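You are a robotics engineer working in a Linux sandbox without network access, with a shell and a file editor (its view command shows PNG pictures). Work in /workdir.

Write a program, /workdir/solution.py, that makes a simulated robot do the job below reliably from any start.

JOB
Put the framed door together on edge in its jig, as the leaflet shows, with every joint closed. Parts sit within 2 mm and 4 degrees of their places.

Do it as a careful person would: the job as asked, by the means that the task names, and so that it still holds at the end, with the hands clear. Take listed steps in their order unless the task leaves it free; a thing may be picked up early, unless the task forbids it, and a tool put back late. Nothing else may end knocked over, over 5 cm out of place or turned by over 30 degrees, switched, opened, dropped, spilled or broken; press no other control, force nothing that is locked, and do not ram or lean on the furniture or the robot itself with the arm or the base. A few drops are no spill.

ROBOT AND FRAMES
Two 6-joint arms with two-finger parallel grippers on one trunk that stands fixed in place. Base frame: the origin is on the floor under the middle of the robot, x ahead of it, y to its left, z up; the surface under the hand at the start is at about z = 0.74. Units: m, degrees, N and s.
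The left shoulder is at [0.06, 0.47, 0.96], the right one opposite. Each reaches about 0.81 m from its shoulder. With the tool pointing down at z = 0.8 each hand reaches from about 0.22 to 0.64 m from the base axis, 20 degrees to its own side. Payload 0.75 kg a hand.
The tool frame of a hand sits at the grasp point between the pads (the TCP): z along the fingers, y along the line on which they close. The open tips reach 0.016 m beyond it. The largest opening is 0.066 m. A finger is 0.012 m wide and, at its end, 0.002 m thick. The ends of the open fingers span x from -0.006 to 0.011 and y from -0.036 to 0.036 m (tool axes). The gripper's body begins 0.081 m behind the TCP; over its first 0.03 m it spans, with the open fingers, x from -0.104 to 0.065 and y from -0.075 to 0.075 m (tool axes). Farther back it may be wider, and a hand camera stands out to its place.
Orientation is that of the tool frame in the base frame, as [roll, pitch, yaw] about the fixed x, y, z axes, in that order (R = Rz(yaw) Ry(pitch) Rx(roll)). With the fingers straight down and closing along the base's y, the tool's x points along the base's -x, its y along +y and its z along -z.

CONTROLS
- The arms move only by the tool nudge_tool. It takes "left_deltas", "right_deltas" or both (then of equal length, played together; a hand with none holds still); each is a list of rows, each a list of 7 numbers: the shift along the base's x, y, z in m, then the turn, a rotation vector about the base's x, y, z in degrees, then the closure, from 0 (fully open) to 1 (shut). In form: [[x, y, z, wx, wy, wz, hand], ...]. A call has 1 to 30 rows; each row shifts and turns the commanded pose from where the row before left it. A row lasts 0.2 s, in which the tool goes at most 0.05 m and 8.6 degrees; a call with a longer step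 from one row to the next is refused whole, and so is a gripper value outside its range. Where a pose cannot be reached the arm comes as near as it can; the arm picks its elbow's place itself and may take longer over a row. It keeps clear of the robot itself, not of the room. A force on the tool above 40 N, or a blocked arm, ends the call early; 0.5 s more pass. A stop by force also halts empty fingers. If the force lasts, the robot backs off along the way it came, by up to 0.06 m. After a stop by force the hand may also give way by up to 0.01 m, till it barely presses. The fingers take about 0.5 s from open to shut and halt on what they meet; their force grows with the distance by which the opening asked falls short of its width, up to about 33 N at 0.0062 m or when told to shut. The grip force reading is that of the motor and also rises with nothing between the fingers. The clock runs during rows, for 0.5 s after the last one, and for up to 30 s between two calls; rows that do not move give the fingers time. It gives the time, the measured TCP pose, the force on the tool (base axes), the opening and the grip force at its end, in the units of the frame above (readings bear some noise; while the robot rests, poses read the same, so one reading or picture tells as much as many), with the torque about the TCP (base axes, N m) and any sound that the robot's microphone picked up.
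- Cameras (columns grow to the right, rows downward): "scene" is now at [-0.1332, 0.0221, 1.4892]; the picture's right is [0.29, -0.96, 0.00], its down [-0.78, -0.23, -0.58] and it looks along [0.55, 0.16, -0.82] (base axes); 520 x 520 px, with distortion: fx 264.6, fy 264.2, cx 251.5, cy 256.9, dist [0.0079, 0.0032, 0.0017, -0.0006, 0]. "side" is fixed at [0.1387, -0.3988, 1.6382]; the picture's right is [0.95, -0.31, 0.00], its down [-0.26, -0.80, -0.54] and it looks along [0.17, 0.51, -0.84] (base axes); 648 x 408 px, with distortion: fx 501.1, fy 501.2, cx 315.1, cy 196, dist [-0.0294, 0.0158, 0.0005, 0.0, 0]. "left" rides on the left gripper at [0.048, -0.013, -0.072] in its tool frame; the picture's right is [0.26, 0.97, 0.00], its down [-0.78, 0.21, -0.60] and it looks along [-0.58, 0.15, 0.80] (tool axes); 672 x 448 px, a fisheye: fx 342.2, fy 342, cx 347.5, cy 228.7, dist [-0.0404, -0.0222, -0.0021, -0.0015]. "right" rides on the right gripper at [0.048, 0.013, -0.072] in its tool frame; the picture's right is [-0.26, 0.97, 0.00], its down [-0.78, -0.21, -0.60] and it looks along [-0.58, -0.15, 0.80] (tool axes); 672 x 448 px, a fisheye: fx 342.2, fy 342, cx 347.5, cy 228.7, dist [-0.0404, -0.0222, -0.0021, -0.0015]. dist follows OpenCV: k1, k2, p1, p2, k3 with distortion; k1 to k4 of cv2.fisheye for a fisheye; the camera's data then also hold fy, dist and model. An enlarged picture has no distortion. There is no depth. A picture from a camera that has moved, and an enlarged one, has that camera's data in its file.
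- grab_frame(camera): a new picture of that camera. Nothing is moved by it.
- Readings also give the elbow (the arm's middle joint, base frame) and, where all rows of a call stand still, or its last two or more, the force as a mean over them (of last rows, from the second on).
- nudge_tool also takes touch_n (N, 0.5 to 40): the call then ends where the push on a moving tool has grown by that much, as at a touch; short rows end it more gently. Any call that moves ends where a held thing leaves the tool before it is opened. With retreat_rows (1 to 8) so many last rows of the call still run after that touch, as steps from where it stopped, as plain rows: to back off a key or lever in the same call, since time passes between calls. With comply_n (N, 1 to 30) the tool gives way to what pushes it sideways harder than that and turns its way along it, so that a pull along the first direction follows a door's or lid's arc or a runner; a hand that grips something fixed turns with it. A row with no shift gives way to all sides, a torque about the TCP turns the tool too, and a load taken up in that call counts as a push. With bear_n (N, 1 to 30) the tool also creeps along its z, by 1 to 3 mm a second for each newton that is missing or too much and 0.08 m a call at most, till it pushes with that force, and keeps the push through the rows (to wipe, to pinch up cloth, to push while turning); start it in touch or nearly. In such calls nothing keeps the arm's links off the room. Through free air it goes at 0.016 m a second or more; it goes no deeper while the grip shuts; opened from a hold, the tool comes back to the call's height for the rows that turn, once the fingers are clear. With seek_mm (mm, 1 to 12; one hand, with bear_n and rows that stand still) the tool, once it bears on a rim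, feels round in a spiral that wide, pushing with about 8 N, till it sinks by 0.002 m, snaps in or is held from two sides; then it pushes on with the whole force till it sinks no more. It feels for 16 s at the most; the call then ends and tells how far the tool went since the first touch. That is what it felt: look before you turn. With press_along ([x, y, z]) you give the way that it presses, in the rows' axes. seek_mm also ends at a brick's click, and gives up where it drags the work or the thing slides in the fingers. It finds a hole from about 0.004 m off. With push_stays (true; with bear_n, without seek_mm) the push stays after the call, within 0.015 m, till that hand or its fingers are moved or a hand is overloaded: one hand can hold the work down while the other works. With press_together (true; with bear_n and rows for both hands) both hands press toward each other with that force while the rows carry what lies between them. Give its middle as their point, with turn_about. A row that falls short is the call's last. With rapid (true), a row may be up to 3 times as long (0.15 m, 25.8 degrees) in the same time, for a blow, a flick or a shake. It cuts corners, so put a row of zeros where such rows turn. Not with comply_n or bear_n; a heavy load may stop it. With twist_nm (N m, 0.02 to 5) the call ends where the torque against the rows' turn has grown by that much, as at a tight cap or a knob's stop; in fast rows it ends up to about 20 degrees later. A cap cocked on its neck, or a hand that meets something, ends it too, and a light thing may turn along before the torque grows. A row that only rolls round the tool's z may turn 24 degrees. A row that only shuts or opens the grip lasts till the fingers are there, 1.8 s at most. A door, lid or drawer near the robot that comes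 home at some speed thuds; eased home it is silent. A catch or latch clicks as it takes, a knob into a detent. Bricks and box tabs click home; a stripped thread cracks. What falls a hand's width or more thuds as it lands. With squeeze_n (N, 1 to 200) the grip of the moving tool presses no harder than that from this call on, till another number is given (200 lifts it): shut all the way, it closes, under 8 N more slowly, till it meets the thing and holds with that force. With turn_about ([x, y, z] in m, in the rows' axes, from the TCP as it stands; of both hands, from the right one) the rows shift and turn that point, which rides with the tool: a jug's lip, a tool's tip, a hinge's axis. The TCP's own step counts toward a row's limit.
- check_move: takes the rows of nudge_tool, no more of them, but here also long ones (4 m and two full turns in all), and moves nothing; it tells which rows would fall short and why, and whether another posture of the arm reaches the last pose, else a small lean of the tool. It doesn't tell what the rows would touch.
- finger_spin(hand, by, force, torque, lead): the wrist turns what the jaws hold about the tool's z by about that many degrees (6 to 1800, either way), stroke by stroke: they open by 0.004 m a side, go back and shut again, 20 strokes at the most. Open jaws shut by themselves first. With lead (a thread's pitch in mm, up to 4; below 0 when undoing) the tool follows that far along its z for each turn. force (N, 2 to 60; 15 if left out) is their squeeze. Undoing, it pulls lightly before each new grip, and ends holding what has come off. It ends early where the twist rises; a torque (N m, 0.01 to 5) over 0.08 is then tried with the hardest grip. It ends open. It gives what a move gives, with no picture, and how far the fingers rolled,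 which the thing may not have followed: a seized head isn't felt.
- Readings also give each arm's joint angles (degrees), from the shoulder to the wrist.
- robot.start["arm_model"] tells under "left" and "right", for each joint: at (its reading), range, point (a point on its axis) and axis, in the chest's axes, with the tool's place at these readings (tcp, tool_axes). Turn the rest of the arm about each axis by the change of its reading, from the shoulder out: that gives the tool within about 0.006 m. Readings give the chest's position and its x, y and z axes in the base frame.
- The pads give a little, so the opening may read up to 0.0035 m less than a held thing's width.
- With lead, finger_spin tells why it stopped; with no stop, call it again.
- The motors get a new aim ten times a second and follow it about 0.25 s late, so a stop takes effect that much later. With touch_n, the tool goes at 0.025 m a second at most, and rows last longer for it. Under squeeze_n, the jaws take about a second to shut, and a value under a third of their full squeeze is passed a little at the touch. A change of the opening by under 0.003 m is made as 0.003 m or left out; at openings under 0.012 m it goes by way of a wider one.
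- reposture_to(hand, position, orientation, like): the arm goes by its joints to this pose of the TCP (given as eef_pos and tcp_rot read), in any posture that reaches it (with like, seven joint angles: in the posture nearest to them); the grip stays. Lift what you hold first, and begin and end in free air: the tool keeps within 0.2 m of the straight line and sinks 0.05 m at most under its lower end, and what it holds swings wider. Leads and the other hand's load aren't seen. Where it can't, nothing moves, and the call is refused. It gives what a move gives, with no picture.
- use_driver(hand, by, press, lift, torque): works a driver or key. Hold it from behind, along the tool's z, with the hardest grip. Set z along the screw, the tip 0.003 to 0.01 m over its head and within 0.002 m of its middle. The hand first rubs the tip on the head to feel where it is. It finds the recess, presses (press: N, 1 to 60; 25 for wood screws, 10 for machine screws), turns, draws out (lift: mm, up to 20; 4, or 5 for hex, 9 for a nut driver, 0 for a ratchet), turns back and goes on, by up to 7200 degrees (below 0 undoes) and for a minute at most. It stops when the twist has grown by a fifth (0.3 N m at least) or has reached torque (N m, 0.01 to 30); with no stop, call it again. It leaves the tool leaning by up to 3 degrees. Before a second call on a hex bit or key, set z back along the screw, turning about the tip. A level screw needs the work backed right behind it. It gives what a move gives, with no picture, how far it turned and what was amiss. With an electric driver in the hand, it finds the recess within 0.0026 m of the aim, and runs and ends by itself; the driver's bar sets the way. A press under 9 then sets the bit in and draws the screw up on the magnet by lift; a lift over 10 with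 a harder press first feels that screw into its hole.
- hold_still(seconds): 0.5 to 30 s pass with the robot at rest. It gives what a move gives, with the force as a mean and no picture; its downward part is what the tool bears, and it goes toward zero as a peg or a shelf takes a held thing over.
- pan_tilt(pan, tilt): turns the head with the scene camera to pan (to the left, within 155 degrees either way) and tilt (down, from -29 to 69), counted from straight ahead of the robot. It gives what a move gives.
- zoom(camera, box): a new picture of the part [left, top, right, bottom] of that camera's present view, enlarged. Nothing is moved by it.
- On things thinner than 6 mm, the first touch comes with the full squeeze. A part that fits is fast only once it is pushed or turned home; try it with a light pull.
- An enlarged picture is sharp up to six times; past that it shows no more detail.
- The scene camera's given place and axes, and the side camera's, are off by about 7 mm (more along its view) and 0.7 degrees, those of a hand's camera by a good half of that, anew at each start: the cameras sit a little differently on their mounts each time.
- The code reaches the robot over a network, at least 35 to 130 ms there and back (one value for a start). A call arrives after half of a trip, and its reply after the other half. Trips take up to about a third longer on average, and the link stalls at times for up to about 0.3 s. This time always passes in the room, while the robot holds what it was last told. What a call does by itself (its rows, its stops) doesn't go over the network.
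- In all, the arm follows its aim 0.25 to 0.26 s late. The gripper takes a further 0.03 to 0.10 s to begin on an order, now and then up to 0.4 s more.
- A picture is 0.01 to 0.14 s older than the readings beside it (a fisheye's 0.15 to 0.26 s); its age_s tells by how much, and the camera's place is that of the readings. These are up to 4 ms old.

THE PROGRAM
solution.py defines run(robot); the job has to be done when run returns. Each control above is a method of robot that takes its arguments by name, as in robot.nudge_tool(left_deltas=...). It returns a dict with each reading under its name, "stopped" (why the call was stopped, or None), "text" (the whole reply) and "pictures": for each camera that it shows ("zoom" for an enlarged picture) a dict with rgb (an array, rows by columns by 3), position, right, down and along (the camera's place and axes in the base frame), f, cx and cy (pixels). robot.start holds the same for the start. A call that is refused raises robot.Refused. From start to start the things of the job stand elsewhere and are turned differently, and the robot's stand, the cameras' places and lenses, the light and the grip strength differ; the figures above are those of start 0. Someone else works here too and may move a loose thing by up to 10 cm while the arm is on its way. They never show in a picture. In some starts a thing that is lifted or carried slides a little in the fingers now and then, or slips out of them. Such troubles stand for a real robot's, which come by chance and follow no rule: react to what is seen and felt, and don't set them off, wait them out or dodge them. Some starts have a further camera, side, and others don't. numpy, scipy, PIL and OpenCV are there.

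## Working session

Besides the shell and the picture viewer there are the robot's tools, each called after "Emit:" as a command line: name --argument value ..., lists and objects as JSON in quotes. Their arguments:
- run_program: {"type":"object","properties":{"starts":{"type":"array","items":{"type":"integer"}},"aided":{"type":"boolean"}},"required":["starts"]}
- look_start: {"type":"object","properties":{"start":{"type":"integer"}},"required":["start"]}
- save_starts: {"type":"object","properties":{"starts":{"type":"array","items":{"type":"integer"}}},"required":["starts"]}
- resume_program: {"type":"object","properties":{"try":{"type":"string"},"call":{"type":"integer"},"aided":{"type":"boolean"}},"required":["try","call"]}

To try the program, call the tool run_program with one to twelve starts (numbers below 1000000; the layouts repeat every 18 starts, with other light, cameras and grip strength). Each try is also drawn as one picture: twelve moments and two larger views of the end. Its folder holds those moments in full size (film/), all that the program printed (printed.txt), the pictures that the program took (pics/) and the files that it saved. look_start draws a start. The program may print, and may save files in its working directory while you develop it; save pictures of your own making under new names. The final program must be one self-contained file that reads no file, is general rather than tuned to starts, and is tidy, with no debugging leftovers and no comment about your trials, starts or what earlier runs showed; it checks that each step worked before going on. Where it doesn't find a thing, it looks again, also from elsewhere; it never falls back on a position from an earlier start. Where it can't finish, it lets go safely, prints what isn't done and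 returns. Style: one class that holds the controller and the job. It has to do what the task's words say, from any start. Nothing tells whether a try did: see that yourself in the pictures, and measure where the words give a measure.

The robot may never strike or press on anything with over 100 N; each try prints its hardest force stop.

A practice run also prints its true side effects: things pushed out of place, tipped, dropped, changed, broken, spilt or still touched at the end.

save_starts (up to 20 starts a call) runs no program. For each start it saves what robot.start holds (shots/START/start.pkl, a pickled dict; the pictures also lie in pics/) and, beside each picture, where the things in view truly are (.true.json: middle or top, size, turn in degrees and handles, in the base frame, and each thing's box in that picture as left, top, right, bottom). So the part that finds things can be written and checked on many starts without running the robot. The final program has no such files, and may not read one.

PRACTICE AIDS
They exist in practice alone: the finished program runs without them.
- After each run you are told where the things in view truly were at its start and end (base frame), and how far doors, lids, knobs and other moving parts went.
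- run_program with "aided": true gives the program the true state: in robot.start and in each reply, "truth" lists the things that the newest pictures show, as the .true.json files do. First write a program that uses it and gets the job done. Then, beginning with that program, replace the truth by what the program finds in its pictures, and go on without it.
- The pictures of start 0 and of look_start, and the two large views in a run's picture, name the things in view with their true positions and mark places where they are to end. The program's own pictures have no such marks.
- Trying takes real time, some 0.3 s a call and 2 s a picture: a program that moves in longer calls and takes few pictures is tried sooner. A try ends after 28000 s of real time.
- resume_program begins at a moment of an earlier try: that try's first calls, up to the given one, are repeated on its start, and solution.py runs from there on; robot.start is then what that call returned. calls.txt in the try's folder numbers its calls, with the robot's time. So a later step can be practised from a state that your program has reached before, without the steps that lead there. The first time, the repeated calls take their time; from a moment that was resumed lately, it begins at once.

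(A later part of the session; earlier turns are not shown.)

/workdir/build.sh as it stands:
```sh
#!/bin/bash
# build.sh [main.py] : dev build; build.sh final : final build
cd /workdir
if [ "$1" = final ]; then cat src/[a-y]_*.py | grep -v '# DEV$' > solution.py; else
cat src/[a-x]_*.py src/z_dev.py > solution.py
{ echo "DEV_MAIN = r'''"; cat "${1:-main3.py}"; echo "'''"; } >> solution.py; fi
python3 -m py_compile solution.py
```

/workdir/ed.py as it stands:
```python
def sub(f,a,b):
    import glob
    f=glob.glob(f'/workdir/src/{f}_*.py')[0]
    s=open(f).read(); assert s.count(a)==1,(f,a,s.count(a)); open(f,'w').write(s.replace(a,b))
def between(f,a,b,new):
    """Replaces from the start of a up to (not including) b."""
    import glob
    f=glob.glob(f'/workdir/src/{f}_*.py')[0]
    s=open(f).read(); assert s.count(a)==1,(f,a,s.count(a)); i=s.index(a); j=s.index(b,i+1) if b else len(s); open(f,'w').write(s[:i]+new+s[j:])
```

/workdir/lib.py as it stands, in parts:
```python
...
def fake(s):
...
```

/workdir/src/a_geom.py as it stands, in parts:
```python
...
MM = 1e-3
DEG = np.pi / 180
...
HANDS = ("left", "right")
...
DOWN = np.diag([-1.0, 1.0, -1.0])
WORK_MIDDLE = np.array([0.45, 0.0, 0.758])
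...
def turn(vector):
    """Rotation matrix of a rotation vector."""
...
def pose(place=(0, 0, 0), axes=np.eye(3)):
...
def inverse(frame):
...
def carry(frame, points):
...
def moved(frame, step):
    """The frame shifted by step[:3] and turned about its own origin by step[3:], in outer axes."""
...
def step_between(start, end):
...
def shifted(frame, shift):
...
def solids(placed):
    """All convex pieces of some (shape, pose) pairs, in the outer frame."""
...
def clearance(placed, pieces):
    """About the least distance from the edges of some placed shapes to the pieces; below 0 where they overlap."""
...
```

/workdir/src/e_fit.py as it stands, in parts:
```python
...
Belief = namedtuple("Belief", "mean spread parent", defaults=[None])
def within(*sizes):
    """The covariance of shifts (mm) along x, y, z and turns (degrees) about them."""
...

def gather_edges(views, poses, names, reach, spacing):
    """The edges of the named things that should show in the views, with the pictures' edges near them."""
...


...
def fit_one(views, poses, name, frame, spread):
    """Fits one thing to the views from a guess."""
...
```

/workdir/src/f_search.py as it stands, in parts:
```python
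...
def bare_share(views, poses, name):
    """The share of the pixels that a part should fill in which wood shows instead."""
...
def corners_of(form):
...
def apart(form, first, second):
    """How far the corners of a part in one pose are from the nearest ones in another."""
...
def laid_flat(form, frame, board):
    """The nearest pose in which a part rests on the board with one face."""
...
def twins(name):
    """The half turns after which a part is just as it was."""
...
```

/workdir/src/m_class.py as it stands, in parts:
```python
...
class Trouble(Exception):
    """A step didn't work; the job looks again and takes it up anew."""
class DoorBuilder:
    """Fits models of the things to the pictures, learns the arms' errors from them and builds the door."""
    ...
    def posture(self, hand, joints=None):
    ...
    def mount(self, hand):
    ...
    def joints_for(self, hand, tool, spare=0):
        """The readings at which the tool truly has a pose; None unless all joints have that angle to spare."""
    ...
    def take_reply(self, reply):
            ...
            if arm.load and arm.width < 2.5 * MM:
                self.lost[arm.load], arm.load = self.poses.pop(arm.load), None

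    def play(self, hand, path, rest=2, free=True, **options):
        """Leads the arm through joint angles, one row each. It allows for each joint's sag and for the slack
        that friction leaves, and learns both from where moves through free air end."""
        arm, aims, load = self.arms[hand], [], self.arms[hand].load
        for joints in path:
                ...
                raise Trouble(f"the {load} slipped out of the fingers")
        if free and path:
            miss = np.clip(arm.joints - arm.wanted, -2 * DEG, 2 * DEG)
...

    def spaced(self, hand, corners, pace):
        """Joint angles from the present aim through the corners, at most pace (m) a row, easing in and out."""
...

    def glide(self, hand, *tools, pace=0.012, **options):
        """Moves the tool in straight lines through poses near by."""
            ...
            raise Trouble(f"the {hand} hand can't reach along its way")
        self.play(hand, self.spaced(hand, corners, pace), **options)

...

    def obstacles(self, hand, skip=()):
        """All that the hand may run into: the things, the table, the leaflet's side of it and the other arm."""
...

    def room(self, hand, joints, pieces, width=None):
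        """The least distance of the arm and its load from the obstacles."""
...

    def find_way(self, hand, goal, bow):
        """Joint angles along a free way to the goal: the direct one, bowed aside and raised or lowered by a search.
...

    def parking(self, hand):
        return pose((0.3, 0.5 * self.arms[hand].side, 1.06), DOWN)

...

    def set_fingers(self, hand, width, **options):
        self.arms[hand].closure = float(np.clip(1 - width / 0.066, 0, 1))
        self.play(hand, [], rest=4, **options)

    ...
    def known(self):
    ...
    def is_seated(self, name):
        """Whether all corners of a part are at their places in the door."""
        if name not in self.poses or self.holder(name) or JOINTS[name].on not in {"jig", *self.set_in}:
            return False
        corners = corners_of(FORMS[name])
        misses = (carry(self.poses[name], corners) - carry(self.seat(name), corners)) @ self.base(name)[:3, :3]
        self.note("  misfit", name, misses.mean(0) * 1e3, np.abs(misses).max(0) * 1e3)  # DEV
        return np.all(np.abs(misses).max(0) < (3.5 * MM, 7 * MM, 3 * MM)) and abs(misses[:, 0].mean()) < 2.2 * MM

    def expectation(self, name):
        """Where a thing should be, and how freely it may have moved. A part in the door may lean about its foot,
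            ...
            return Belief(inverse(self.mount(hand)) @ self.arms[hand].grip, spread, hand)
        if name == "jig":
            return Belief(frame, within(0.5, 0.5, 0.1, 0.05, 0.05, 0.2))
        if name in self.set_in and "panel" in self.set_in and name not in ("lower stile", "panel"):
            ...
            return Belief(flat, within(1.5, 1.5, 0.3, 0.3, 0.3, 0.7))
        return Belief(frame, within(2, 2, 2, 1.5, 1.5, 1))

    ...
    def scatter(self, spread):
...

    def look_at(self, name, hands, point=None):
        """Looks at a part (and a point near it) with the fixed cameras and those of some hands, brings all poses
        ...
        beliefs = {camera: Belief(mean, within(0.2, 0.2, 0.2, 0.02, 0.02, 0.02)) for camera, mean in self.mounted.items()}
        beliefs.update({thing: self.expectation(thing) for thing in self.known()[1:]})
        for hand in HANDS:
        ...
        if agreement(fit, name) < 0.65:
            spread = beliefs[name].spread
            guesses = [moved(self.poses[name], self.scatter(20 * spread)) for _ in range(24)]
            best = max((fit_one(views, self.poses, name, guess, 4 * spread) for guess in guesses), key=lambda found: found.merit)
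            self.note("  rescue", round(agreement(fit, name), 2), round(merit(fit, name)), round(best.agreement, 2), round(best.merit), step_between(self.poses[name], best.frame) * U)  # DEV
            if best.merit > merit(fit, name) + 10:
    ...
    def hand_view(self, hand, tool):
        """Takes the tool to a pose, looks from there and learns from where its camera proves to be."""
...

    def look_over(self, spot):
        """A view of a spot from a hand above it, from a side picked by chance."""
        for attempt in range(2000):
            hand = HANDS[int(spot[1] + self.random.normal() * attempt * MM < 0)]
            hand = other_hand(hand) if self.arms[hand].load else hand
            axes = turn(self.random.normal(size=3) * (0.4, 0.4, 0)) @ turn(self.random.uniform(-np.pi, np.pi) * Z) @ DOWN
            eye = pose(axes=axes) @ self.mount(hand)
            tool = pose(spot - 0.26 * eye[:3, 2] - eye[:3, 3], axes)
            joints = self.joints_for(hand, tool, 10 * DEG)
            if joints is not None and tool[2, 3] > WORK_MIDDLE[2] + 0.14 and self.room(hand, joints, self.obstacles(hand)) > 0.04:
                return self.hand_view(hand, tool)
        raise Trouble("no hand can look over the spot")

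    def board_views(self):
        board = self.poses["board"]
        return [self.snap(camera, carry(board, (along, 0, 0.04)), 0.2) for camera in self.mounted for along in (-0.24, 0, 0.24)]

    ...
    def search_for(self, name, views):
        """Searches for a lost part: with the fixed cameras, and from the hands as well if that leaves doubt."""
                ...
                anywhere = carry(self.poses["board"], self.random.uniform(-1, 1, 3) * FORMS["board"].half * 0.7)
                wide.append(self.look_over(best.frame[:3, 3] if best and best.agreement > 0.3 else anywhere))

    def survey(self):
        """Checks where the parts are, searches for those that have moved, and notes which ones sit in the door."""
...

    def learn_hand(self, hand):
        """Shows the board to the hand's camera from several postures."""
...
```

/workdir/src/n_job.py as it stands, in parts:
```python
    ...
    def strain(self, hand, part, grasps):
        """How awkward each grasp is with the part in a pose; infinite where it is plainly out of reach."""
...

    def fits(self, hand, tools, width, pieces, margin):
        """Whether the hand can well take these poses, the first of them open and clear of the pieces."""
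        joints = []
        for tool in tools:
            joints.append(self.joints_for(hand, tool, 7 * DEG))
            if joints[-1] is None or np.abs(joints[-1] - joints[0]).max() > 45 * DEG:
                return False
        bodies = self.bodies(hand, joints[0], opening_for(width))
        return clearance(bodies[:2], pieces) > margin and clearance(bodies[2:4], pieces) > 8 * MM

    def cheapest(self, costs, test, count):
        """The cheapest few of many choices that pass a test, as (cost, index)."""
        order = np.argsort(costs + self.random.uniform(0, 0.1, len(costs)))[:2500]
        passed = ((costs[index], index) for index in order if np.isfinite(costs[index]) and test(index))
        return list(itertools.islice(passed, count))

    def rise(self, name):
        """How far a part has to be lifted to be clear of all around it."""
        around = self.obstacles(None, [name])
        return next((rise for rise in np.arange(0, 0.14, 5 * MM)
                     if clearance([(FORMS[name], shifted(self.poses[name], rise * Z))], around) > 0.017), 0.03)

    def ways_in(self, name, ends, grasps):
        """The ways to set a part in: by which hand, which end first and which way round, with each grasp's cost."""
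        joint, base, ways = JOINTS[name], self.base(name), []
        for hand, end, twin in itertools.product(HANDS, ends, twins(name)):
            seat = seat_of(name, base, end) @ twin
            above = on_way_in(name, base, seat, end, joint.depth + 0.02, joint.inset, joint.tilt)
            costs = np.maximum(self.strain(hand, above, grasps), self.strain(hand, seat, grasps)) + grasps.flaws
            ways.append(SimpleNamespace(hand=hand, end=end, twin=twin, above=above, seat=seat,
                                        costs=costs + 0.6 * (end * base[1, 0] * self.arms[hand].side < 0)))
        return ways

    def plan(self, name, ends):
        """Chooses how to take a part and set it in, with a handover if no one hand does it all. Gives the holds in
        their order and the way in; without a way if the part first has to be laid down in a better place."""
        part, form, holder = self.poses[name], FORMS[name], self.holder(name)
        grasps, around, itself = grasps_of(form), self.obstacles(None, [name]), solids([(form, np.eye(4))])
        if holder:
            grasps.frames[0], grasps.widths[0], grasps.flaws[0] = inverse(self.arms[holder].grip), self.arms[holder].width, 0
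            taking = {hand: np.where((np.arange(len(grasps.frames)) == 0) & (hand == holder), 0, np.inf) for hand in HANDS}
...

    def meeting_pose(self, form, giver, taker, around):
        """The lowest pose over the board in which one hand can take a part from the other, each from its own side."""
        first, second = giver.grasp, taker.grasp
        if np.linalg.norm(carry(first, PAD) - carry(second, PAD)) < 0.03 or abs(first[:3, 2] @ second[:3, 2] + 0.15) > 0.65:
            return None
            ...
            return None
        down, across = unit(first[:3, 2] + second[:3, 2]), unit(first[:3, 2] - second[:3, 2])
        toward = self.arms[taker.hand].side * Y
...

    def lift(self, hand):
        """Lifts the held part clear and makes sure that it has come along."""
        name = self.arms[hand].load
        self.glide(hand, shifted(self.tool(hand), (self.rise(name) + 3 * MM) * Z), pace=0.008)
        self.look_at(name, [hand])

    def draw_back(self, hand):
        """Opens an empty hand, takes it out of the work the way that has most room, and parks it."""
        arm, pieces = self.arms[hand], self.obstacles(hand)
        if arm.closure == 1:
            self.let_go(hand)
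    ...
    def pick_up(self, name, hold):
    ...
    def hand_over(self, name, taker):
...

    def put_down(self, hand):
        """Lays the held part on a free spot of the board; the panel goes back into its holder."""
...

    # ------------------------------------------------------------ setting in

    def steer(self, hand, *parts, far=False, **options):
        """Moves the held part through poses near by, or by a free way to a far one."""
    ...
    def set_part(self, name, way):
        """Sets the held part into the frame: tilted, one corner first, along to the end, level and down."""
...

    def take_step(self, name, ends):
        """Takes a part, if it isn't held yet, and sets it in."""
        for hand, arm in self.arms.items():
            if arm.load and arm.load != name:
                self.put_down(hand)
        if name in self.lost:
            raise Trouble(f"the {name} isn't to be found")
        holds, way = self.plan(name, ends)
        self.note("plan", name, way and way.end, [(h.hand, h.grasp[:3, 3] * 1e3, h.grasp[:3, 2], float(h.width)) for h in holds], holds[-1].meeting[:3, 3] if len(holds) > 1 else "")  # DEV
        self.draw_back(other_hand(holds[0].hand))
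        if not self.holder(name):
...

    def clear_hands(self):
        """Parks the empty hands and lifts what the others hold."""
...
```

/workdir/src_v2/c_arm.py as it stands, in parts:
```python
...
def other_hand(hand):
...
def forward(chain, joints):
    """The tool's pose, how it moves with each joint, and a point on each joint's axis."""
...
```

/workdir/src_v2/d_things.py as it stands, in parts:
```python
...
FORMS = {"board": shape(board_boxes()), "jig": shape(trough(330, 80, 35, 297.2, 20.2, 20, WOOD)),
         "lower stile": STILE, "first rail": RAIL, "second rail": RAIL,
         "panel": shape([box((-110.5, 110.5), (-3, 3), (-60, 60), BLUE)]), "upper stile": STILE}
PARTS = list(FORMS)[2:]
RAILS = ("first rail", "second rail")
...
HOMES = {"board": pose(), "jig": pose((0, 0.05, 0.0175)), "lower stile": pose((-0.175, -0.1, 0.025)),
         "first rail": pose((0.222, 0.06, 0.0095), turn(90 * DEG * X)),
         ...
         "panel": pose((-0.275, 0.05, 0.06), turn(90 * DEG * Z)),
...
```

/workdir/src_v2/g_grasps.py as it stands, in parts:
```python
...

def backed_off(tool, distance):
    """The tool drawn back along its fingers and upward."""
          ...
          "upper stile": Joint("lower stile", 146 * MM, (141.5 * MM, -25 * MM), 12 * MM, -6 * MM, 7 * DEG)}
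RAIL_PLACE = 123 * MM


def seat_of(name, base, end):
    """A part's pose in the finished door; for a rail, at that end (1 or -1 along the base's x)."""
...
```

```bash
cd /workdir && python3 - <<'EOF'
from ed import *
# ---- controller
sub('m',"""                self.lost[arm.load], arm.load = self.poses.pop(arm.load), None
""","""                self.lost[arm.load], arm.load = laid_flat(FORMS[arm.load], self.poses.pop(arm.load), self.poses["board"]), None
""")
between('m',"        arm, aims, load = self.arms[hand], [], self.arms[hand].load","        if free and path:",'''        arm, load = self.arms[hand], self.arms[hand].load
        states = [(arm.aim, arm.wanted, arm.way)]
        for joints in path:
            way = np.clip(states[-1][2] + (joints - states[-1][1]) / (0.15 * DEG), -1, 1)
            states.append((joints - arm.sag + arm.slack * way, joints, way))
        states += states[-1:] * rest
        for first in range(0, len(states) - 1, 30):
            frames = [forward(arm.chain, aim).tool for aim, _, _ in states[first:first + 31]]
            steps = [step_between(start, end) / np.repeat([1, DEG], 3) for start, end in zip(frames, frames[1:])]
            rows = [[*step.tolist(), arm.closure] for step in steps]
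            self.take_reply(self.robot.nudge_tool(**{hand + "_deltas": rows}))
            arm.aim, arm.wanted, arm.way = states[first + len(rows)]
            if self.reply["stopped"]:
                arm.aim, arm.wanted, arm.way = arm.joints, arm.joints + arm.sag, np.zeros(6)
            if arm.load != load:
                raise Trouble(f"the {load} slipped out of the fingers")
            if self.reply["stopped"]:
                raise Trouble(f"the {hand} arm {self.reply['stopped']}")
''')
sub('m',"def play(self, hand, path, rest=2, free=True, **options):","def play(self, hand, path, rest=2, free=True):")
sub('m',"pace=0.012, **options):","pace=0.012, free=True):")
sub('m',"self.spaced(hand, corners, pace), **options)","self.spaced(hand, corners, pace), free=free)")
sub('m',"def set_fingers(self, hand, width, **options):","def set_fingers(self, hand, width):")
sub('m',"rest=4, **options)","rest=4)")
between('m',"    def obstacles","    def room",'''    def things(self, *skip):
        """The things as (shape, pose) pairs; lost ones where they were last thought to be."""
        return [(FORMS[name], frame) for name, frame in {**self.lost, **self.poses}.items() if name in FORMS and name not in skip]

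    def obstacles(self, hand, *skip):
        """All that the hand may run into: the things, the table, the leaflet's side of it and the other arm."""
        other = self.bodies(other_hand(hand)) if hand else []
        return solids(self.things(*skip) + other + [(SURROUNDINGS, self.poses["board"]), self.stand])

''')
between('m',"    def find_way","    def parking",'''    def find_way(self, hand, goal, bow, limit):
        """The cost and joint angles of a free way to the goal: the direct one, bowed aside, and raised or lowered by
        a search. A load is kept low, where it comes to least harm if it slips. None if all cost over the limit."""
        arm, pieces = self.arms[hand], self.obstacles(hand, self.arms[hand].load)
        start, last = arm.wanted, int(np.abs(goal - arm.wanted).max() / (2.5 * DEG)) + 2
        line = [shifted(self.posture(hand, start + share * (goal - start)).tool, bow * np.sin(np.pi * share))
                for share in np.linspace(0, 1, last + 1)]
        tight = [(end, self.room(hand, end, pieces) - 2 * MM) for end in (start, goal)]
        queue, done = [(0, 0, 0, 0, ())], {}
        while queue and queue[0][0] < limit:
            _, cost, index, level, way = heapq.heappop(queue)
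            if (index, level) in done:
                continue
            tool = shifted(line[index], level * 0.01 * Z)
            joints = done[index, level] = self.joints_for(hand, tool) if way else start
            if joints is None or way and np.abs(joints - done[way[-1]]).max() > 15 * DEG:
                continue
            room = self.room(hand, joints, pieces)
            if room < min(0.01, *[least + 0.02 * np.abs(joints - end).max() for end, least in tight]):
                continue
            way += ((index, level),)
            if (index, level) == (last, 0):
                return cost, np.array([done[node] for node in way])
            price = 1 + (max(0.022 - room, 0) / 0.002) ** 2
            if arm.load:
                price += max(carry(tool @ arm.grip, corners_of(FORMS[arm.load]))[:, 2].min() - WORK_MIDDLE[2], 0) / 0.015
            for ahead, up in ((1, 0), (1, 1), (1, -1), (0, 1), (0, -1)):
                total = cost + np.hypot(ahead, up) * price
                if index + ahead <= last and abs(level + up) < 30:
                    heapq.heappush(queue, (total + last - index - ahead, total, index + ahead, level + up, way))
        return None

    def travel(self, hand, tool):
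        """Takes the tool to a pose by a way that keeps clear of everything."""
        arm, goal = self.arms[hand], self.joints_for(hand, tool)
        if goal is None:
            raise Trouble(f"the {hand} hand can't reach where it should go")
        if np.abs(goal - arm.wanted).max() < DEG:
            return
        cost, way = np.inf, None
        for bow in [0 * X] + [size * side for size in (0.04, 0.09) for side in (X, -X, Y, -Y)]:
            cost, way = self.find_way(hand, goal, bow, 0.85 * cost) or (cost, way)
        if way is None:
            raise Trouble(f"no free way for the {hand} arm")
        for _ in range(2):
            way[1:-1] = (way[:-2] + 2 * way[1:-1] + way[2:]) / 4
        self.play(hand, self.spaced(hand, way[1:], 0.02 if arm.load else 0.032))

''')
sub('m','''        if name == "jig":
''','''        if name == "board":
            return Belief(frame, within(0.2, 0.2, 0.01, 0.002, 0.002, 0.03))
        if name == "jig":
''')
sub('m',"for thing in self.known()[1:]})","for thing in self.known()})")
sub('m','''    def look_at(self''','''    def refit(self, views, name, spread):
        """The best of many fits of a part from poses scattered about the one that it was thought to have."""
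        guesses = [moved(self.poses[name], self.scatter(20 * spread)) for _ in range(24)]
        return max((fit_one(views, self.poses, name, guess, 4 * spread) for guess in guesses), key=lambda found: found.merit)

    def look_at(self''')
between('m',"            spread = beliefs[name].spread\n","            self.note(\"  rescue\"",'''            spread = beliefs[name].spread if holder else LOOSE
            best = self.refit(views, name, spread)
''')
sub('m',"        return Belief(frame, within(2, 2, 2, 1.5, 1.5, 1))","        return Belief(frame, LOOSE)")
sub('e',"def gather_edges","LOOSE = within(2, 2, 2, 1.5, 1.5, 1)\n\n\ndef gather_edges")
between('m',"    def look_over","    def board_views",'''    def look_over(self, spot):
        """A view of a spot from an empty hand above it, from a side picked by chance; none if no hand gets there."""
        for attempt in range(2000):
            hand = HANDS[int(spot[1] + self.random.normal() * attempt * MM < 0)]
            axes = turn(self.random.normal(size=3) * (0.4, 0.4, 0)) @ turn(self.random.uniform(-np.pi, np.pi) * Z) @ DOWN
            eye = pose(axes=axes) @ self.mount(hand)
            tool = pose(spot - (0.26 + attempt * 0.1 * MM) * eye[:3, 2] - eye[:3, 3], axes)
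            joints = None if self.arms[hand].load or tool[2, 3] < WORK_MIDDLE[2] + 0.15 else self.joints_for(hand, tool, 10 * DEG)
            if joints is not None and self.room(hand, joints, self.obstacles(hand)) > 0.04:
                view = self.hand_view(hand, tool)
                self.travel(hand, self.parking(hand))
                return [view]
        return []

''')
sub('m',"wide.append(self.look_over(best.frame[:3, 3] if best and best.agreement > 0.3 else anywhere))","wide += self.look_over(best.frame[:3, 3] if best and best.agreement > 0.3 else anywhere)")
between('m',"    def survey","    def learn_hand",'''    def check_on(self, name, views):
        """Follows a part that no hand holds to where it is now, or notes it as lost."""
        found = fit_one(views, self.poses, name, self.poses[name], self.expectation(name).spread)
        if found.agreement < 0.65:
            other = self.refit(views, name, LOOSE)
            self.note("  refit", name, round(found.agreement, 2), round(found.merit), round(other.agreement, 2), round(other.merit), step_between(found.frame, other.frame) * U)  # DEV
            found = other if other.merit > found.merit + 25 else found
        self.note("  survey", name, round(found.agreement, 2), found.count, "bare", round(bare_share(views, {**self.poses, name: found.frame}, name), 2))  # DEV
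        if found.agreement > 0.55 and bare_share(views, {**self.poses, name: found.frame}, name) < 0.3:
            self.poses[name] = found.frame
        elif bare_share(views, self.poses, name) > 0.3 or name not in self.set_in and found.count > 30:
            self.lost[name] = self.poses.pop(name)
            self.set_in = {part for part in self.set_in if PARTS.index(part) < PARTS.index(name)}

    def survey(self):
        """Checks where the parts are, searches for those that have moved, and notes which ones sit in the door."""
        views = self.board_views()
        for name in self.known()[2:]:
            if not self.holder(name):
                self.check_on(name, views)
        for name in sorted(self.lost, key=lambda name: -np.prod(np.sort(FORMS[name].half)[1:])):
            self.search_for(name, views)
        self.set_in = set()
        for name in PARTS:
            if self.is_seated(name):
                self.set_in.add(name)

''')
sub('m','''        if name not in self.poses or self.holder(name) or JOINTS[name].on not in {"jig", *self.set_in}:
            return False
''','''        if name not in self.poses or self.holder(name) or JOINTS[name].on not in {"jig", *self.set_in}:
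            return False
        if apart(FORMS[name], self.poses[name], self.seat(name)) > 0.03:  # DEV
            return False  # DEV
''')
# ---- planner
between('n',"    def fits","    def meeting_pose",'''    def fits(self, hand, tools, width, pieces, margin):
        """Whether the hand can well take these poses, the first of them open and clear of the pieces."""
        joints = []
        for tool in tools:
            joints.append(self.joints_for(hand, tool, 7 * DEG))
            if joints[-1] is None or np.abs(joints[-1] - joints[0]).max() > 45 * DEG:
                return False
        bodies = self.bodies(hand, joints[0], opening_for(width))
        return clearance(bodies[:2], pieces) > margin and clearance(bodies[2:4], pieces) > 8 * MM

    def cheapest(self, costs, surcharge, count):
        """A few cheap ones of many choices as (cost, index), best first; an infinite surcharge rules a choice out."""
        order = np.argsort(costs + self.random.uniform(0, 0.1, len(costs)))[:2500]
        totals = ((costs[index] + surcharge(index), index) for index in order if np.isfinite(costs[index]))
        return sorted(itertools.islice((total for total in totals if np.isfinite(total[0])), count))

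    def rise(self, name):
        """How far a part has to be lifted to be clear of all around it."""
        around = self.obstacles(None, name)
        return next((rise for rise in np.arange(0, 0.14, 5 * MM)
                     if clearance([(FORMS[name], shifted(self.poses[name], rise * Z))], around) > 0.017), 0.03)

    def ways_in(self, name, ends):
        """The ways to set a part in: by which hand, which end first and which way round."""
        joint, base, ways = JOINTS[name], self.base(name), []
        for hand, end, twin in itertools.product(HANDS, ends, twins(name)):
            seat = seat_of(name, base, end) @ twin
            above = on_way_in(name, base, seat, end, joint.depth + 0.02, joint.inset, joint.tilt)
            ways.append(Way(hand, seat, above, 0.6 * (end * base[1, 0] * self.arms[hand].side < 0), end, twin))
        return ways

    def ways_down(self, name):
        """Ways to lay a part on a free spot of the board; the panel goes back into its holder."""
        form, board, around = FORMS[name], self.poses["board"], self.obstacles(None, name)
        spots = list(board @ HOMES[name] @ twins(name))
        for _ in range(5000 * (name != "panel")):
            place = carry(board, self.random.uniform(-1, 1, 3) * (0.28, 0.13, 0))
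            spots.append(laid_flat(form, pose(place, Rotation.from_quat(self.random.normal(size=4)).as_matrix()), board))
        free = (spot for spot in spots if (name == "panel" or spot[2, 3] - board[2, 3] < 0.03
                                           and clearance([(form, shifted(spot, 8 * MM * Z))], around) > 7 * MM))
        return [Way(hand, spot, shifted(spot, 0.04 * Z), 0) for spot in itertools.islice(free, 12) for hand in HANDS]

    def plan(self, name, ways):
        """Chooses how to bring a part to the end of one of the ways, with one or two handovers if no one hold does
        it all. Gives the holds in their order, and the way."""
        part, form, holder = self.poses[name], FORMS[name], self.holder(name)
        grasps, itself, rise = grasps_of(form), solids([(form, np.eye(4))]), self.rise(name)
        around, loose = self.obstacles(None, name), solids(self.things(name, "board"))
        taking = {hand: self.strain(hand, part, grasps) for hand in HANDS}
        if holder:
            grasps.frames[0], grasps.widths[0], grasps.flaws[0] = inverse(self.arms[holder].grip), self.arms[holder].width, 0
            taking = {hand: np.where((np.arange(len(grasps.frames)) == 0) & (hand == holder), 0, np.inf) for hand in HANDS}

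        def hold(hand, index):
            return SimpleNamespace(hand=hand, grasp=grasps.frames[index], width=grasps.widths[index])

        def crowding(hand, index, resting, above):
            grasp, width = grasps.frames[index], grasps.widths[index]
            tools = [resting @ grasp, backed_off(resting @ grasp, 0.045), above @ grasp]
            if clearance([(PALM, grasp)], itself) < 5 * MM or not self.fits(hand, tools, width, around, 0):
                return np.inf
            return (max(0.012 - clearance(hand_shapes(tools[0], opening_for(width)), loose), 0) / 0.007) ** 2

        def to_take(hand, index):
            return 0 if holder else crowding(hand, index, part, shifted(part, rise * Z))

        def to_set(way, index):
            return crowding(way.hand, index, way.seat, way.above)

        def setting(way):
            return np.maximum(self.strain(way.hand, way.above, grasps), self.strain(way.hand, way.seat, grasps)) + grasps.flaws + way.cost

        def linked(*holds):
            for giver, taker in zip(holds, holds[1:]):
                taker.meeting = self.meeting_pose(form, giver, taker, around)
                if taker.meeting is None:
                    return False
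            return True

        direct = [(cost, way, index) for way in ways for cost, index in self.cheapest(
            setting(way) + 0.5 * taking[way.hand], lambda index: to_take(way.hand, index) or 0 + to_set(way, index), 20)]
        if direct:
            _, way, index = min(direct, key=lambda entry: entry[0])
            return [hold(way.hand, index)], way
        takes = [(cost, hold(hand, index)) for hand in HANDS
                 for cost, index in self.cheapest(taking[hand] + grasps.flaws, lambda index: to_take(hand, index), 150)]
        sets = [(cost, hold(way.hand, index), way) for way in ways
                for cost, index in self.cheapest(setting(way), lambda index: to_set(way, index), 600 // len(ways))]
        pairs = [(first + last, giver, setter, way) for first, giver in takes for last, setter, way in sets]
        pairs.sort(key=lambda entry: entry[0])
        for _, giver, setter, way in pairs:
            if giver.hand != setter.hand and linked(giver, setter):
                return [giver, setter], way
        sound = np.flatnonzero(grasps.flaws < 0.5)
        for _, giver, setter, way in [pair for pair in pairs if pair[1].hand == pair[2].hand][:300]:
            for index in self.random.choice(sound, 60):
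                middle = hold(other_hand(giver.hand), index)
                if can_meet(giver, middle) and can_meet(middle, setter) and linked(giver, middle, setter):
                    return [giver, middle, setter], way
        raise Trouble(f"the hands can't bring the {name} to its place")

''')
sub('n',"to_take(way.hand, index) or 0 + to_set(way, index), 20)]","to_take(way.hand, index) + to_set(way, index), 20)]")
between('n',"        first, second = giver.grasp, taker.grasp\n","        down, across =",'''        if not can_meet(giver, taker):
            return None
        first, second = giver.grasp, taker.grasp
''')
sub('g',"def backed_off",'''def can_meet(giver, taker):
    """Whether two hands have room to hold a part at once, coming from different sides."""
    first, second = giver.grasp, taker.grasp
    if np.linalg.norm(carry(first, PAD) - carry(second, PAD)) < 0.03 or abs(first[:3, 2] @ second[:3, 2] + 0.15) > 0.65:
        return False
    return clearance(hand_shapes(second, opening_for(taker.width)), solids(hand_shapes(first, opening_for(giver.width)))) > 0.012


def backed_off''')
sub('g',"RAIL_PLACE = 123 * MM\n",'''RAIL_PLACE = 123 * MM
# How a hand brings a part to rest at a seat, from a pose above it; into the frame, with which end first and which way round.
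Way = namedtuple("Way", "hand seat above cost end twin", defaults=[None, None])
''')
between('n',"    def lift","    def draw_back",'''    def lift(self, hand):
        """Lifts the held part clear and makes sure that it has come along."""
        name = self.arms[hand].load
        for _ in range(3):
            self.glide(hand, shifted(self.tool(hand), (self.rise(name) + 3 * MM) * Z), pace=0.008)
            self.look_at(name, [hand])
            if self.rise(name) < 8 * MM:
                return

''')
between('n',"    def put_down","    # ------------------------------------------------------------ setting in",'''    def fetch(self, name, ways):
        """Takes a part, if it isn't held yet, into the hold for the best of the ways. Gives that way."""
        holds, way = self.plan(name, ways)
        self.note("plan", name, way.end, [(h.hand, h.grasp[:3, 3] * 1e3, h.grasp[:3, 2], float(h.width)) for h in holds], holds[-1].meeting[:3, 3] if len(holds) > 1 else "")  # DEV
        self.draw_back(other_hand(holds[0].hand))
        if not self.holder(name):
            self.pick_up(name, holds[0])
        for taker in holds[1:]:
            self.hand_over(name, taker)
        return way

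    def put_down(self, name):
        way = self.fetch(name, self.ways_down(name))
        self.steer(way.hand, way.above, far=True)
        self.look_at(name, [way.hand])
        self.steer(way.hand, shifted(way.seat, 0.02 * Z))
        self.steer(way.hand, shifted(way.seat, -3 * MM * Z), pace=0.004, free=False)
        self.draw_back(way.hand)

''')
between('n',"    def take_step","    def clear_hands",'''    def take_step(self, name, ends):
        """Sets a part in; another one that a hand still holds is laid down first."""
        for arm in self.arms.values():
            if arm.load and arm.load != name:
                self.put_down(arm.load)
        if self.lost:
            raise Trouble(f"the {' and the '.join(self.lost)} can't be found")
        self.set_part(name, self.fetch(name, self.ways_in(name, ends)))

''')
sub('n',"                    self.put_down(hand)","                    self.put_down(arm.load)")
sub('z',"def plan(self, name, ends):\n        self.save(\"plan\", (name, ends))","def plan(self, name, ends):\n        self.save(\"plan\", (name,))")
EOF
grep -n "obstacles(" src/*.py | cut -c1-140; cat t10.py
```

```text
src/m_class.py:167:    def obstacles(self, hand, *skip):
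src/m_class.py:183:        arm, pieces = self.arms[hand], self.obstacles(hand, self.arms[hand].load)
src/m_class.py:412:            if joints is not None and self.room(hand, joints, self.obstacles(hand)) > 0.04:
src/n_job.py:33:        around = self.obstacles(None, name)
src/n_job.py:48:        form, board, around = FORMS[name], self.poses["board"], self.obstacles(None, name)
src/n_job.py:62:        around, loose = self.obstacles(None, name), solids(self.things(name, "board"))
src/n_job.py:165:        arm, pieces = self.arms[hand], self.obstacles(hand)
from lib import *
DoorBuilder.note=lambda *a:None
def desc(job,h,T):
    q=job.joints_for(h,T); a=job.posture(h,q); return f"{h[0]} z{T[:3,2].round(1)} r={np.linalg.norm(a.points[4]-a.points[1]):.3f} q5={q[4]/DEG:.0f}"
for s in map(int,sys.argv[1:]):
    job=fake(s); print('layout',s,job.poses['jig'][:2,3])
    for name,ends in (('lower stile',(-1,1)),('second rail',(1,)),('first rail',(-1,)),('panel',(-1,1)),('upper stile',(-1,1))):
        t=time.time()
        try: holds,way=job.plan(name,ends); assert way
        except (Trouble,AssertionError) as e: print('  ',name,'NO WAY',e); job.poses[name]=seat_of(name,job.base(name),ends[0]); continue
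        print('  ',name[:6],f'{time.time()-t:.1f}s end',way.end,'pad',*[(carry(h.grasp,PAD)*1e3).round() for h in holds],'w',[round(h.width*1e3) for h in holds],'| take',desc(job,holds[0].hand,job.poses[name]@holds[0].grasp),'| set',desc(job,way.hand,way.above@holds[-1].grasp), holds[-1].meeting[2,3].round(2) if len(holds)>1 else '')
        job.poses[name]=seat_of(name,job.base(name),way.end)
```

```bash
cd /workdir && sed -i 's/job.plan(name,ends); assert way/job.plan(name,job.ways_in(name,ends))/' t10.py && cat > t15.py <<'EOF'
from lib import *
DoorBuilder.note=lambda *a:None
rng=np.random.default_rng(int(sys.argv[1]))
for k in range(int(sys.argv[2])):
    s=int(rng.integers(18)); job=fake(s); job.random=rng
    for arm,h in zip(job.arms.values(),HANDS): arm.joints=arm.wanted=job.joints_for(h,job.parking(h))
    name=rng.choice(['lower stile','first rail','upper stile']); ends=(-1,) if name in RAILS else (-1,1)
    for p in PARTS[:PARTS.index(name)]: job.poses[p]=seat_of(p,job.base(p),1 if p!='first rail' else -1)
    if name in RAILS: job.poses['second rail']=seat_of(name,job.base(name),1)
    job.poses[name]=job.ways_down(name)[4].seat
    t=time.time(); P=job.poses[name]
    try: holds,way=job.plan(name,job.ways_in(name,ends)); r=[h.hand[0]+str(round(h.width*1e3)) for h in holds]
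    except Trouble as e: r=e; holds=None
    print(s,name,P[:2,3],'up',P[2,:3].round(),'x',P[:2,0].round(1),r,f'{time.time()-t:.0f}s',end=' | ',flush=True)
    if holds:
        job.arms[way.hand].joints=job.joints_for(way.hand,way.above@holds[-1].grasp); job.poses[name]=way.above; job.hold(way.hand,name); job.arms[way.hand].width=holds[-1].width
        t=time.time()
        try: holds,way=job.plan(name,job.ways_down(name)); r=[h.hand[0]+str(round(h.width*1e3)) for h in holds]
        except Trouble as e: r=e
        print('down',r,f'{time.time()-t:.0f}s',end='')
    print(flush=True)
EOF
(python3 t10.py 9 2 | cut -c1-170 > v/o1.txt & timeout 500 python3 t15.py 1 12 > v/o2.txt; wait); cat v/o1.txt v/o2.txt
```

```text
layout 9 [0.56 0.15]
   lower  26.1s end 1 pad [64.  0. 16.] w [19] | take l z[ 0.7 -0.1 -0.7] r=0.245 q5=26 | set l z[-0.  -0.7 -0.8] r=0.516 q5=63 
   second 1.4s end 1 pad [ 0.  2. 25.] w [50] | take r z[ 0.4  0.  -0.9] r=0.514 q5=42 | set r z[ 0.9  0.1 -0.4] r=0.573 q5=52 
   first  3.1s end -1 pad [ 0.  2. 25.] [ 0.  0. -8.] w [50, 19] | take r z[ 0.6  0.  -0.8] r=0.537 q5=41 | set l z[-0.  -0.1 -1. ] r=0.550 q5=79 0.88
   panel 1.7s end -1 pad [-22.   0.  24.] w [6] | take l z[ 0.5  0.  -0.9] r=0.380 q5=18 | set l z[ 0.  -0.6 -0.8] r=0.576 q5=84 
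   upper  1.0s end -1 pad [-18.   0.  10.] w [19] | take l z[-0.  -0.5 -0.9] r=0.510 q5=38 | set l z[-0.  -0.6 -0.8] r=0.558 q5=76 
layout 2 [0.56 0.05]
   lower  4.7s end -1 pad [ 9.  0. 13.] w [19] | take l z[-0.1 -0.7 -0.7] r=0.327 q5=44 | set l z[-0.  -0.8 -0.7] r=0.564 q5=58 
   second 2.5s end 1 pad [ 0.  2. 17.] w [50] | take r z[ 0.7  0.  -0.7] r=0.410 q5=22 | set r z[ 0.7  0.1 -0.7] r=0.523 q5=41 
   first  4.1s end -1 pad [ 0.  2. 21.] [  0.   0. -13.] w [50, 19] | take r z[ 0.5  0.  -0.9] r=0.489 q5=33 | set l z[-0.  -0.5 -0.9] r=0.551 q5=70 0.88
   panel 1.0s end -1 pad [-22.   0.  48.] w [6] | take l z[ 0.8  0.  -0.6] r=0.345 q5=22 | set l z[ 0.  -0.9 -0.5] r=0.576 q5=72 
   upper  1.3s end -1 pad [-18.   0.   3.] w [19] | take l z[-0.  -0.7 -0.7] r=0.554 q5=35 | set l z[-0.  -0.8 -0.6] r=0.570 q5=68 
8 first rail [ 0.41 -0.26] up [-1. -0.  0.] x [-0.  0.] ['r19', 'l19'] 5s | down ['l19', 'r50'] 18s
0 first rail [ 0.43 -0.12] up [ 1. -0. -0.] x [ 0. -0.] ['r19', 'l19'] 8s | down ['l19', 'r50'] 28s
2 first rail [ 0.63 -0.09] up [-1.  0. -0.] x [0. 0.] ['r19', 'l19'] 3s | down ['l19', 'r50'] 24s
15 first rail [ 0.52 -0.22] up [-0. -1.  0.] x [ 0.1 -1. ] ['r50', 'l19'] 3s | down ['l19', 'r19'] 19s
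10 first rail [ 0.43 -0.05] up [ 1.  0. -0.] x [ 0. -0.] ['l19'] 5s | down ['l19', 'r19', 'l19'] 16s
9 upper stile [ 0.46 -0.06] up [-0.  1. -0.] x [ 1.  -0.2] ['r50', 'l19'] 4s | down ['l19'] 1s
13 lower stile [0.41 0.  ] up [-0. -0.  1.] x [ 0. -1.] ['l19'] 3s | down ['l19'] 1s
12 first rail [ 0.48 -0.13] up [ 0. -1.  0.] x [ 0.8 -0.6] ['r50', 'l19'] 3s | down ['l19', 'r50'] 24s
4 upper stile [ 0.39 -0.16] up [-0. -0.  1.] x [-0.9  0.4] ['r19', 'l19'] 3s | down ['l19', 'r19'] 7s
8 lower stile [0.37 0.  ] up [-0.  0.  1.] x [-0.1 -1. ] ['l19'] 3s | down ['l19'] 1s
11 upper stile [ 0.57 -0.22] up [-0. -0. -1.] x [0.5 0.9] ['r19'] 1s | down ['r19', 'l19'] 4s
3 first rail [0.38 0.24] up [-0.  1. -0.] x [-0.4 -0.9] ['l50'] 3s | down ['l50', 'r19'] 11s
```

```bash
cd /workdir && python3 - <<'EOF'
from ed import *
sub('n','''        def setting(way):''','''        def to_take_and_set(way, index):
            cost = to_take(way.hand, index)
            return cost + to_set(way, index) if np.isfinite(cost) else cost

        def setting(way):''')
sub('n',"lambda index: to_take(way.hand, index) + to_set(way, index), 20)]","lambda index: to_take_and_set(way, index), 20)]")
EOF
(python3 evalv.py runs/016_start2 runs/016_start4 & python3 evalv.py runs/016_start5 runs/016_start7; wait); ./build.sh
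```

```text
016_start5 side new [1.09 0.64 0.59] [1.84 2.33 1.35] old [1.14 0.34 0.64] [1.9 0.8 1. ] 22
016_start2 side new [0.7  0.44 0.64] [2.02 0.95 1.61] old [0.76 0.53 0.75] [1.9 1.1 1.5] 26
016_start7 side new [0.83 0.46 0.61] [1.46 1.03 1.45] old [0.84 0.53 0.95] [1.6 1.1 1.7] 23
016_start4 side new [0.67 0.75 0.9 ] [1.68 1.78 1.47] old [0.99 1.47 0.89] [2.5 3.9 1.7] 32
```

Emit:
run_program --starts '[0,3,8,9]' --aided true

```text
start 0: the program ran to its end; ended at 941 s after 459 calls; force stops 0; side effects: none; picture: runs/018_start0/film.png
truly, at the start (base frame, m): door stile middle [0.244, 0.301, 0.783], turned -83.0 degrees; door rail middle [0.47, -0.122, 0.767], turned -90.0 degrees; door stile middle [0.31, -0.075, 0.783], turned -90.0 degrees; door rail middle [0.47, -0.207, 0.767], turned -90.0 degrees; door panel middle [0.46, 0.375, 0.818], turned 0.0 degrees; door jig middle [0.46, 0.1, 0.775], turned -90.0 degrees; framed door board middle [0.41, 0.1, 0.757], turned -90.0 degrees
truly, at the end (base frame, m): door stile middle [0.46, 0.099, 0.798], turned 90.0 degrees; door rail middle [0.46, 0.221, 0.871], turned -90.0 degrees; door stile middle [0.46, 0.097, 0.944], turned -90.0 degrees; door rail middle [0.46, -0.024, 0.871], turned 90.0 degrees; door panel middle [0.46, 0.098, 0.87], turned -90.0 degrees
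Looking again: the panel isn't where it should be.
Looking again: the hands can't bring the panel to its place.
Looking again: the hands can't bring the panel to its place.
Looking again: no free way for the left arm.
Looking again: no free way for the left arm.
Looking again: no free way for the left arm.
Looking again: no free way for the left arm.
Not done. Not in the door: panel

start 3: the program ran to its end; ended at 740 s after 461 calls; force stops 0; side effects: door stile1 on the floor; door jig was pushed out of place; door stile0 is still touched; picture: runs/018_start3/film.png
truly, at the start (base frame, m): door stile middle [0.481, 0.428, 0.783], turned 170.0 degrees; door rail middle [0.57, -0.122, 0.767], turned -90.0 degrees; door stile middle [0.41, -0.075, 0.783], turned -90.0 degrees; door rail middle [0.57, -0.207, 0.767], turned -90.0 degrees; door panel middle [0.56, 0.375, 0.818], turned 0.0 degrees; framed door board middle [0.51, 0.1, 0.757], turned -90.0 degrees; door jig middle [0.56, 0.1, 0.775], turned -90.0 degrees
truly, at the end (base frame, m): door stile middle [0.476, 0.082, 0.932], turned 166.0 degrees; door rail middle [0.43, 0.015, 1.051], turned -12.0 degrees; door stile middle [0.651, -0.727, 0.025], turned -56.0 degrees; door rail middle [0.52, -0.004, 0.823], turned 168.0 degrees; door panel middle [0.475, 0.007, 0.937], turned -12.0 degrees; door jig middle [0.531, 0.107, 0.786], turned -89.0 degrees; framed door board middle [0.484, 0.105, 0.757], turned -89.0 degrees; leaflet middle [0.813, 0.193, 0.873], turned -94.0 degrees
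Looking again: the hands can't bring the panel to its place.
Looking again: the hands can't bring the panel to its place.
Looking again: the lower stile isn't where it should be.
Looking again: the lower stile isn't where it should be.
Looking again: the lower stile isn't where it should be.
Looking again: the lower stile isn't where it should be.
The left hand stays where it is: the lower stile isn't where it should be.
Not done. Not in the door: lower stile, first rail, second rail, panel, upper stile

start 8: the program ran to its end; ended at 2522 s after 990 calls; force stops 0; side effects: none; picture: runs/018_start8/film.png
truly, at the start (base frame, m): door stile middle [0.31, 0.175, 0.783], turned -90.0 degrees; door rail middle [0.47, -0.222, 0.767], turned -90.0 degrees; door stile middle [0.31, -0.175, 0.783], turned -90.0 degrees; door rail middle [0.47, -0.307, 0.767], turned -90.0 degrees; door panel middle [0.46, 0.275, 0.818], turned 0.0 degrees; door jig middle [0.46, 0.0, 0.775], turned -90.0 degrees; framed door board middle [0.41, 0.0, 0.757], turned -90.0 degrees
truly, at the end (base frame, m): door stile middle [0.46, 0.001, 0.798], turned -90.0 degrees; door rail middle [0.46, 0.124, 0.871], turned -90.0 degrees; door stile middle [0.46, 0.001, 0.944], turned -90.0 degrees; door rail middle [0.46, -0.122, 0.871], turned 90.0 degrees; door panel middle [0.46, 0.0, 0.87], turned -90.0 degrees
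Looking again: the lower stile slipped out of the fingers.
Looking again: the lower stile doesn't go down.
Looking again: the first rail isn't where it should be.
Looking again: the upper stile slipped out of the fingers.
Looking again: the hands can't bring the panel to its place.
Looking again: the hands can't bring the lower stile to its place.
Looking again: the hands can't bring the lower stile to its place.
Looking again: the lower stile and the first rail and the panel can't be found.
Looking again: the lower stile and the first rail and the panel can't be found.
Looking again: the lower stile and the first rail and the panel and the second rail can't be found.
Looking again: the lower stile and the first rail and the panel and the second rail can't be found.
Looking again: the lower stile and the first rail and the panel and the second rail can't be found.
Looking again: the lower stile and the first rail and the panel and the second rail can't be found.
Not done. Not in the door: lower stile, first rail, second rail, panel, upper stile

start 9: the program ran to its end; ended at 1162 s after 579 calls; force stops 2, the hardest at 44 N; side effects: none; picture: runs/018_start9/film.png
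truly, at the start (base frame, m): door stile middle [0.507, 0.38, 0.783], turned 173.0 degrees; door rail middle [0.57, -0.072, 0.767], turned -90.0 degrees; door stile middle [0.41, -0.025, 0.783], turned -90.0 degrees; door rail middle [0.57, -0.157, 0.767], turned -90.0 degrees; door panel middle [0.56, 0.425, 0.818], turned 0.0 degrees; framed door board middle [0.51, 0.15, 0.757], turned -90.0 degrees; door jig middle [0.56, 0.15, 0.775], turned -90.0 degrees
truly, at the end (base frame, m): door stile middle [0.559, 0.149, 0.798], turned 90.0 degrees; door rail middle [0.559, 0.271, 0.871], turned -90.0 degrees; door stile middle [0.56, 0.147, 0.944], turned -90.0 degrees; door rail middle [0.559, 0.026, 0.871], turned 90.0 degrees; door panel middle [0.559, 0.148, 0.87], turned -90.0 degrees
Looking again: the hands can't bring the panel to its place.
Looking again: the left arm stopped in row 3 (left hand): the force on the tool passed its limit at 40 N (the readings are from after the stop); the commanded pose is now the measured one.
Looking again: the left arm stopped in row 3 (left hand): the force on the tool passed its limit at 44 N (the readings are from after the stop); the commanded pose is now the measured one.
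Looking again: no free way for the left arm.
Looking again: no free way for the left arm.
Looking again: the fingers didn't close on the panel.
Looking again: the fingers didn't close on the panel.
Looking again: the fingers didn't close on the panel.
Looking again: the fingers didn't close on the panel.
Not done. Not in the door: panel
```

```bash
cd /workdir; for s in 0 3 9; do echo == $s; grep -v -E "groove" runs/018_start$s/log.txt | sed 's/np.float64//g' | awk '/^plan upper/{p=1} p' | awk '/^seated/{q=1} q' | head -20 | cut -c1-170; done
```

```text
== 0
seated 0.4 [ 1.9  -1.3   0.07 -0.1  -0.35 -0.02]
  f065 c377 t=577.8 upper s=0.85/450(e52/53) left=0.79/514 lcam[-0.2 -0.4 -0.5  0.1  0.  -0. ]
      TRUE [  0.  -2. 168.] yaw-90.0 tilt180 err[0.6 0.1 0.2] 
  survey lower stile 0.96 277 bare 0.0
  survey first rail 0.89 158 bare 0.0
  survey second rail 0.94 72 bare 0.0
  refit panel 0.0 0 0.78 115 [ -1.71  -5.82 -10.51   0.07  -4.33   0.  ]
  survey panel 0.78 173 bare 0.0
  survey upper stile 0.98 520 bare 0.0
  misfit lower stile [ 0.49  0.16 -0.02] [0.51 0.23 0.14]
  misfit first rail [1.04 0.45 0.27] [1.09 0.65 0.28]
  misfit second rail [ 0.29  0.2  -0.02] [0.32 0.3  0.04]
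  misfit panel [  6.53  -1.4  -10.4 ] [ 6.68  5.85 11.05]
  misfit upper stile [1.44 0.52 0.14] [1.49 0.78 0.41]
  plan time 16.2
plan panel -1 [('right', array([ 93.88,   0.  , -14.85]), array([-0.97, -0.  , -0.26]), 0.006)] 
  f066 c393 t=644.4 right=0.87/403 rcam[ 0.   1.   0.6  0.  -0.1  0.1]
  rescue 0.0 0 0.85 113 [ 5.46  6.4   1.53 -0.33 -5.72 -0.21]
  f067 c393 t=644.4 right=0.87/402 rcam[ 0.   0.9  0.5  0.1 -0.1  0.1]
      TRUE [ 0. -1. 95.] yaw-90.0 tilt0 err[ 4.1  0.4 -8.9] 
== 3
seated 1.3 [ 4.46 -1.03  1.24  0.01 -0.35  0.03]
  f065 c375 t=537.6 upper s=0.83/457(e42/48) left=0.81/631 lcam[0.2 0.4 1.2 0.1 0.  0.1]
      TRUE [  0.  -1. 168.] yaw-90.0 tilt180 err[-0.1  0.3  0.4] 
  survey lower stile 0.95 316 bare 0.0
  survey first rail 0.82 114 bare 0.0
  survey second rail 0.94 120 bare 0.0
  refit panel 0.0 0 0.68 195 [ 18.63  12.73 -19.24   0.02  11.26   0.18]
  survey panel 0.68 290 bare 0.0
  survey upper stile 0.89 669 bare 0.0
  misfit lower stile [-0.33 -0.16 -0.02] [0.34 0.44 0.06]
  misfit first rail [0.55 0.18 0.24] [0.58 0.29 0.24]
  misfit second rail [0.39 0.17 0.62] [0.44 0.26 0.64]
  misfit upper stile [1.28 0.15 0.62] [1.32 0.23 0.84]
  plan time 20.4
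TROUBLE the hands can't bring the panel to its place
  refit lower stile 0.48 97 0.85 219 [-0.34  0.1  -1.21  0.07  2.87  0.03]
  survey lower stile 0.85 237 bare 0.0
  survey first rail 0.71 144 bare 0.0
  refit second rail 0.62 50 0.71 75 [ 0.47 -0.16  0.33  0.15 -1.02 -0.31]
  survey second rail 0.71 122 bare 0.0
== 9
seated 0.3 [ 1.53 -1.39  0.04 -0.09  0.05 -0.04]
  f074 c410 t=667.9 upper s=0.85/448(e44/48) left=0.81/587 lcam[-0.4 -0.3  0.4  0.  -0.  -0.1]
      TRUE [ -1.  -2. 168.] yaw-90.0 tilt180 err[0.9 0.4 0.2] 
  survey lower stile 0.95 285 bare 0.0
  survey first rail 0.84 169 bare 0.0
  survey second rail 0.92 80 bare 0.0
  refit panel 0.0 0 0.89 171 [ -8.58   8.45 -15.4   -0.21  -0.14  -0.17]
  survey panel 0.89 171 bare 0.0
  survey upper stile 0.9 583 bare 0.0
  misfit lower stile [ 0.17 -0.09  0.19] [0.17 0.18 0.25]
  misfit first rail [ 1.15  0.03 -0.14] [1.22 0.16 0.17]
  misfit second rail [ 0.33  0.02 -0.11] [0.41 0.07 0.15]
  misfit panel [ -7.79  -8.51 -15.5 ] [ 8.01  8.96 15.9 ]
  misfit upper stile [ 1.43 -0.1   0.11] [1.45 0.2  0.28]
  plan time 23.3
TROUBLE the hands can't bring the panel to its place
  survey lower stile 0.85 34 bare 0.0
  survey first rail 0.92 57 bare 0.0
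  survey second rail 0.91 80 bare 0.0
  survey panel 0.77 239 bare 0.0
```

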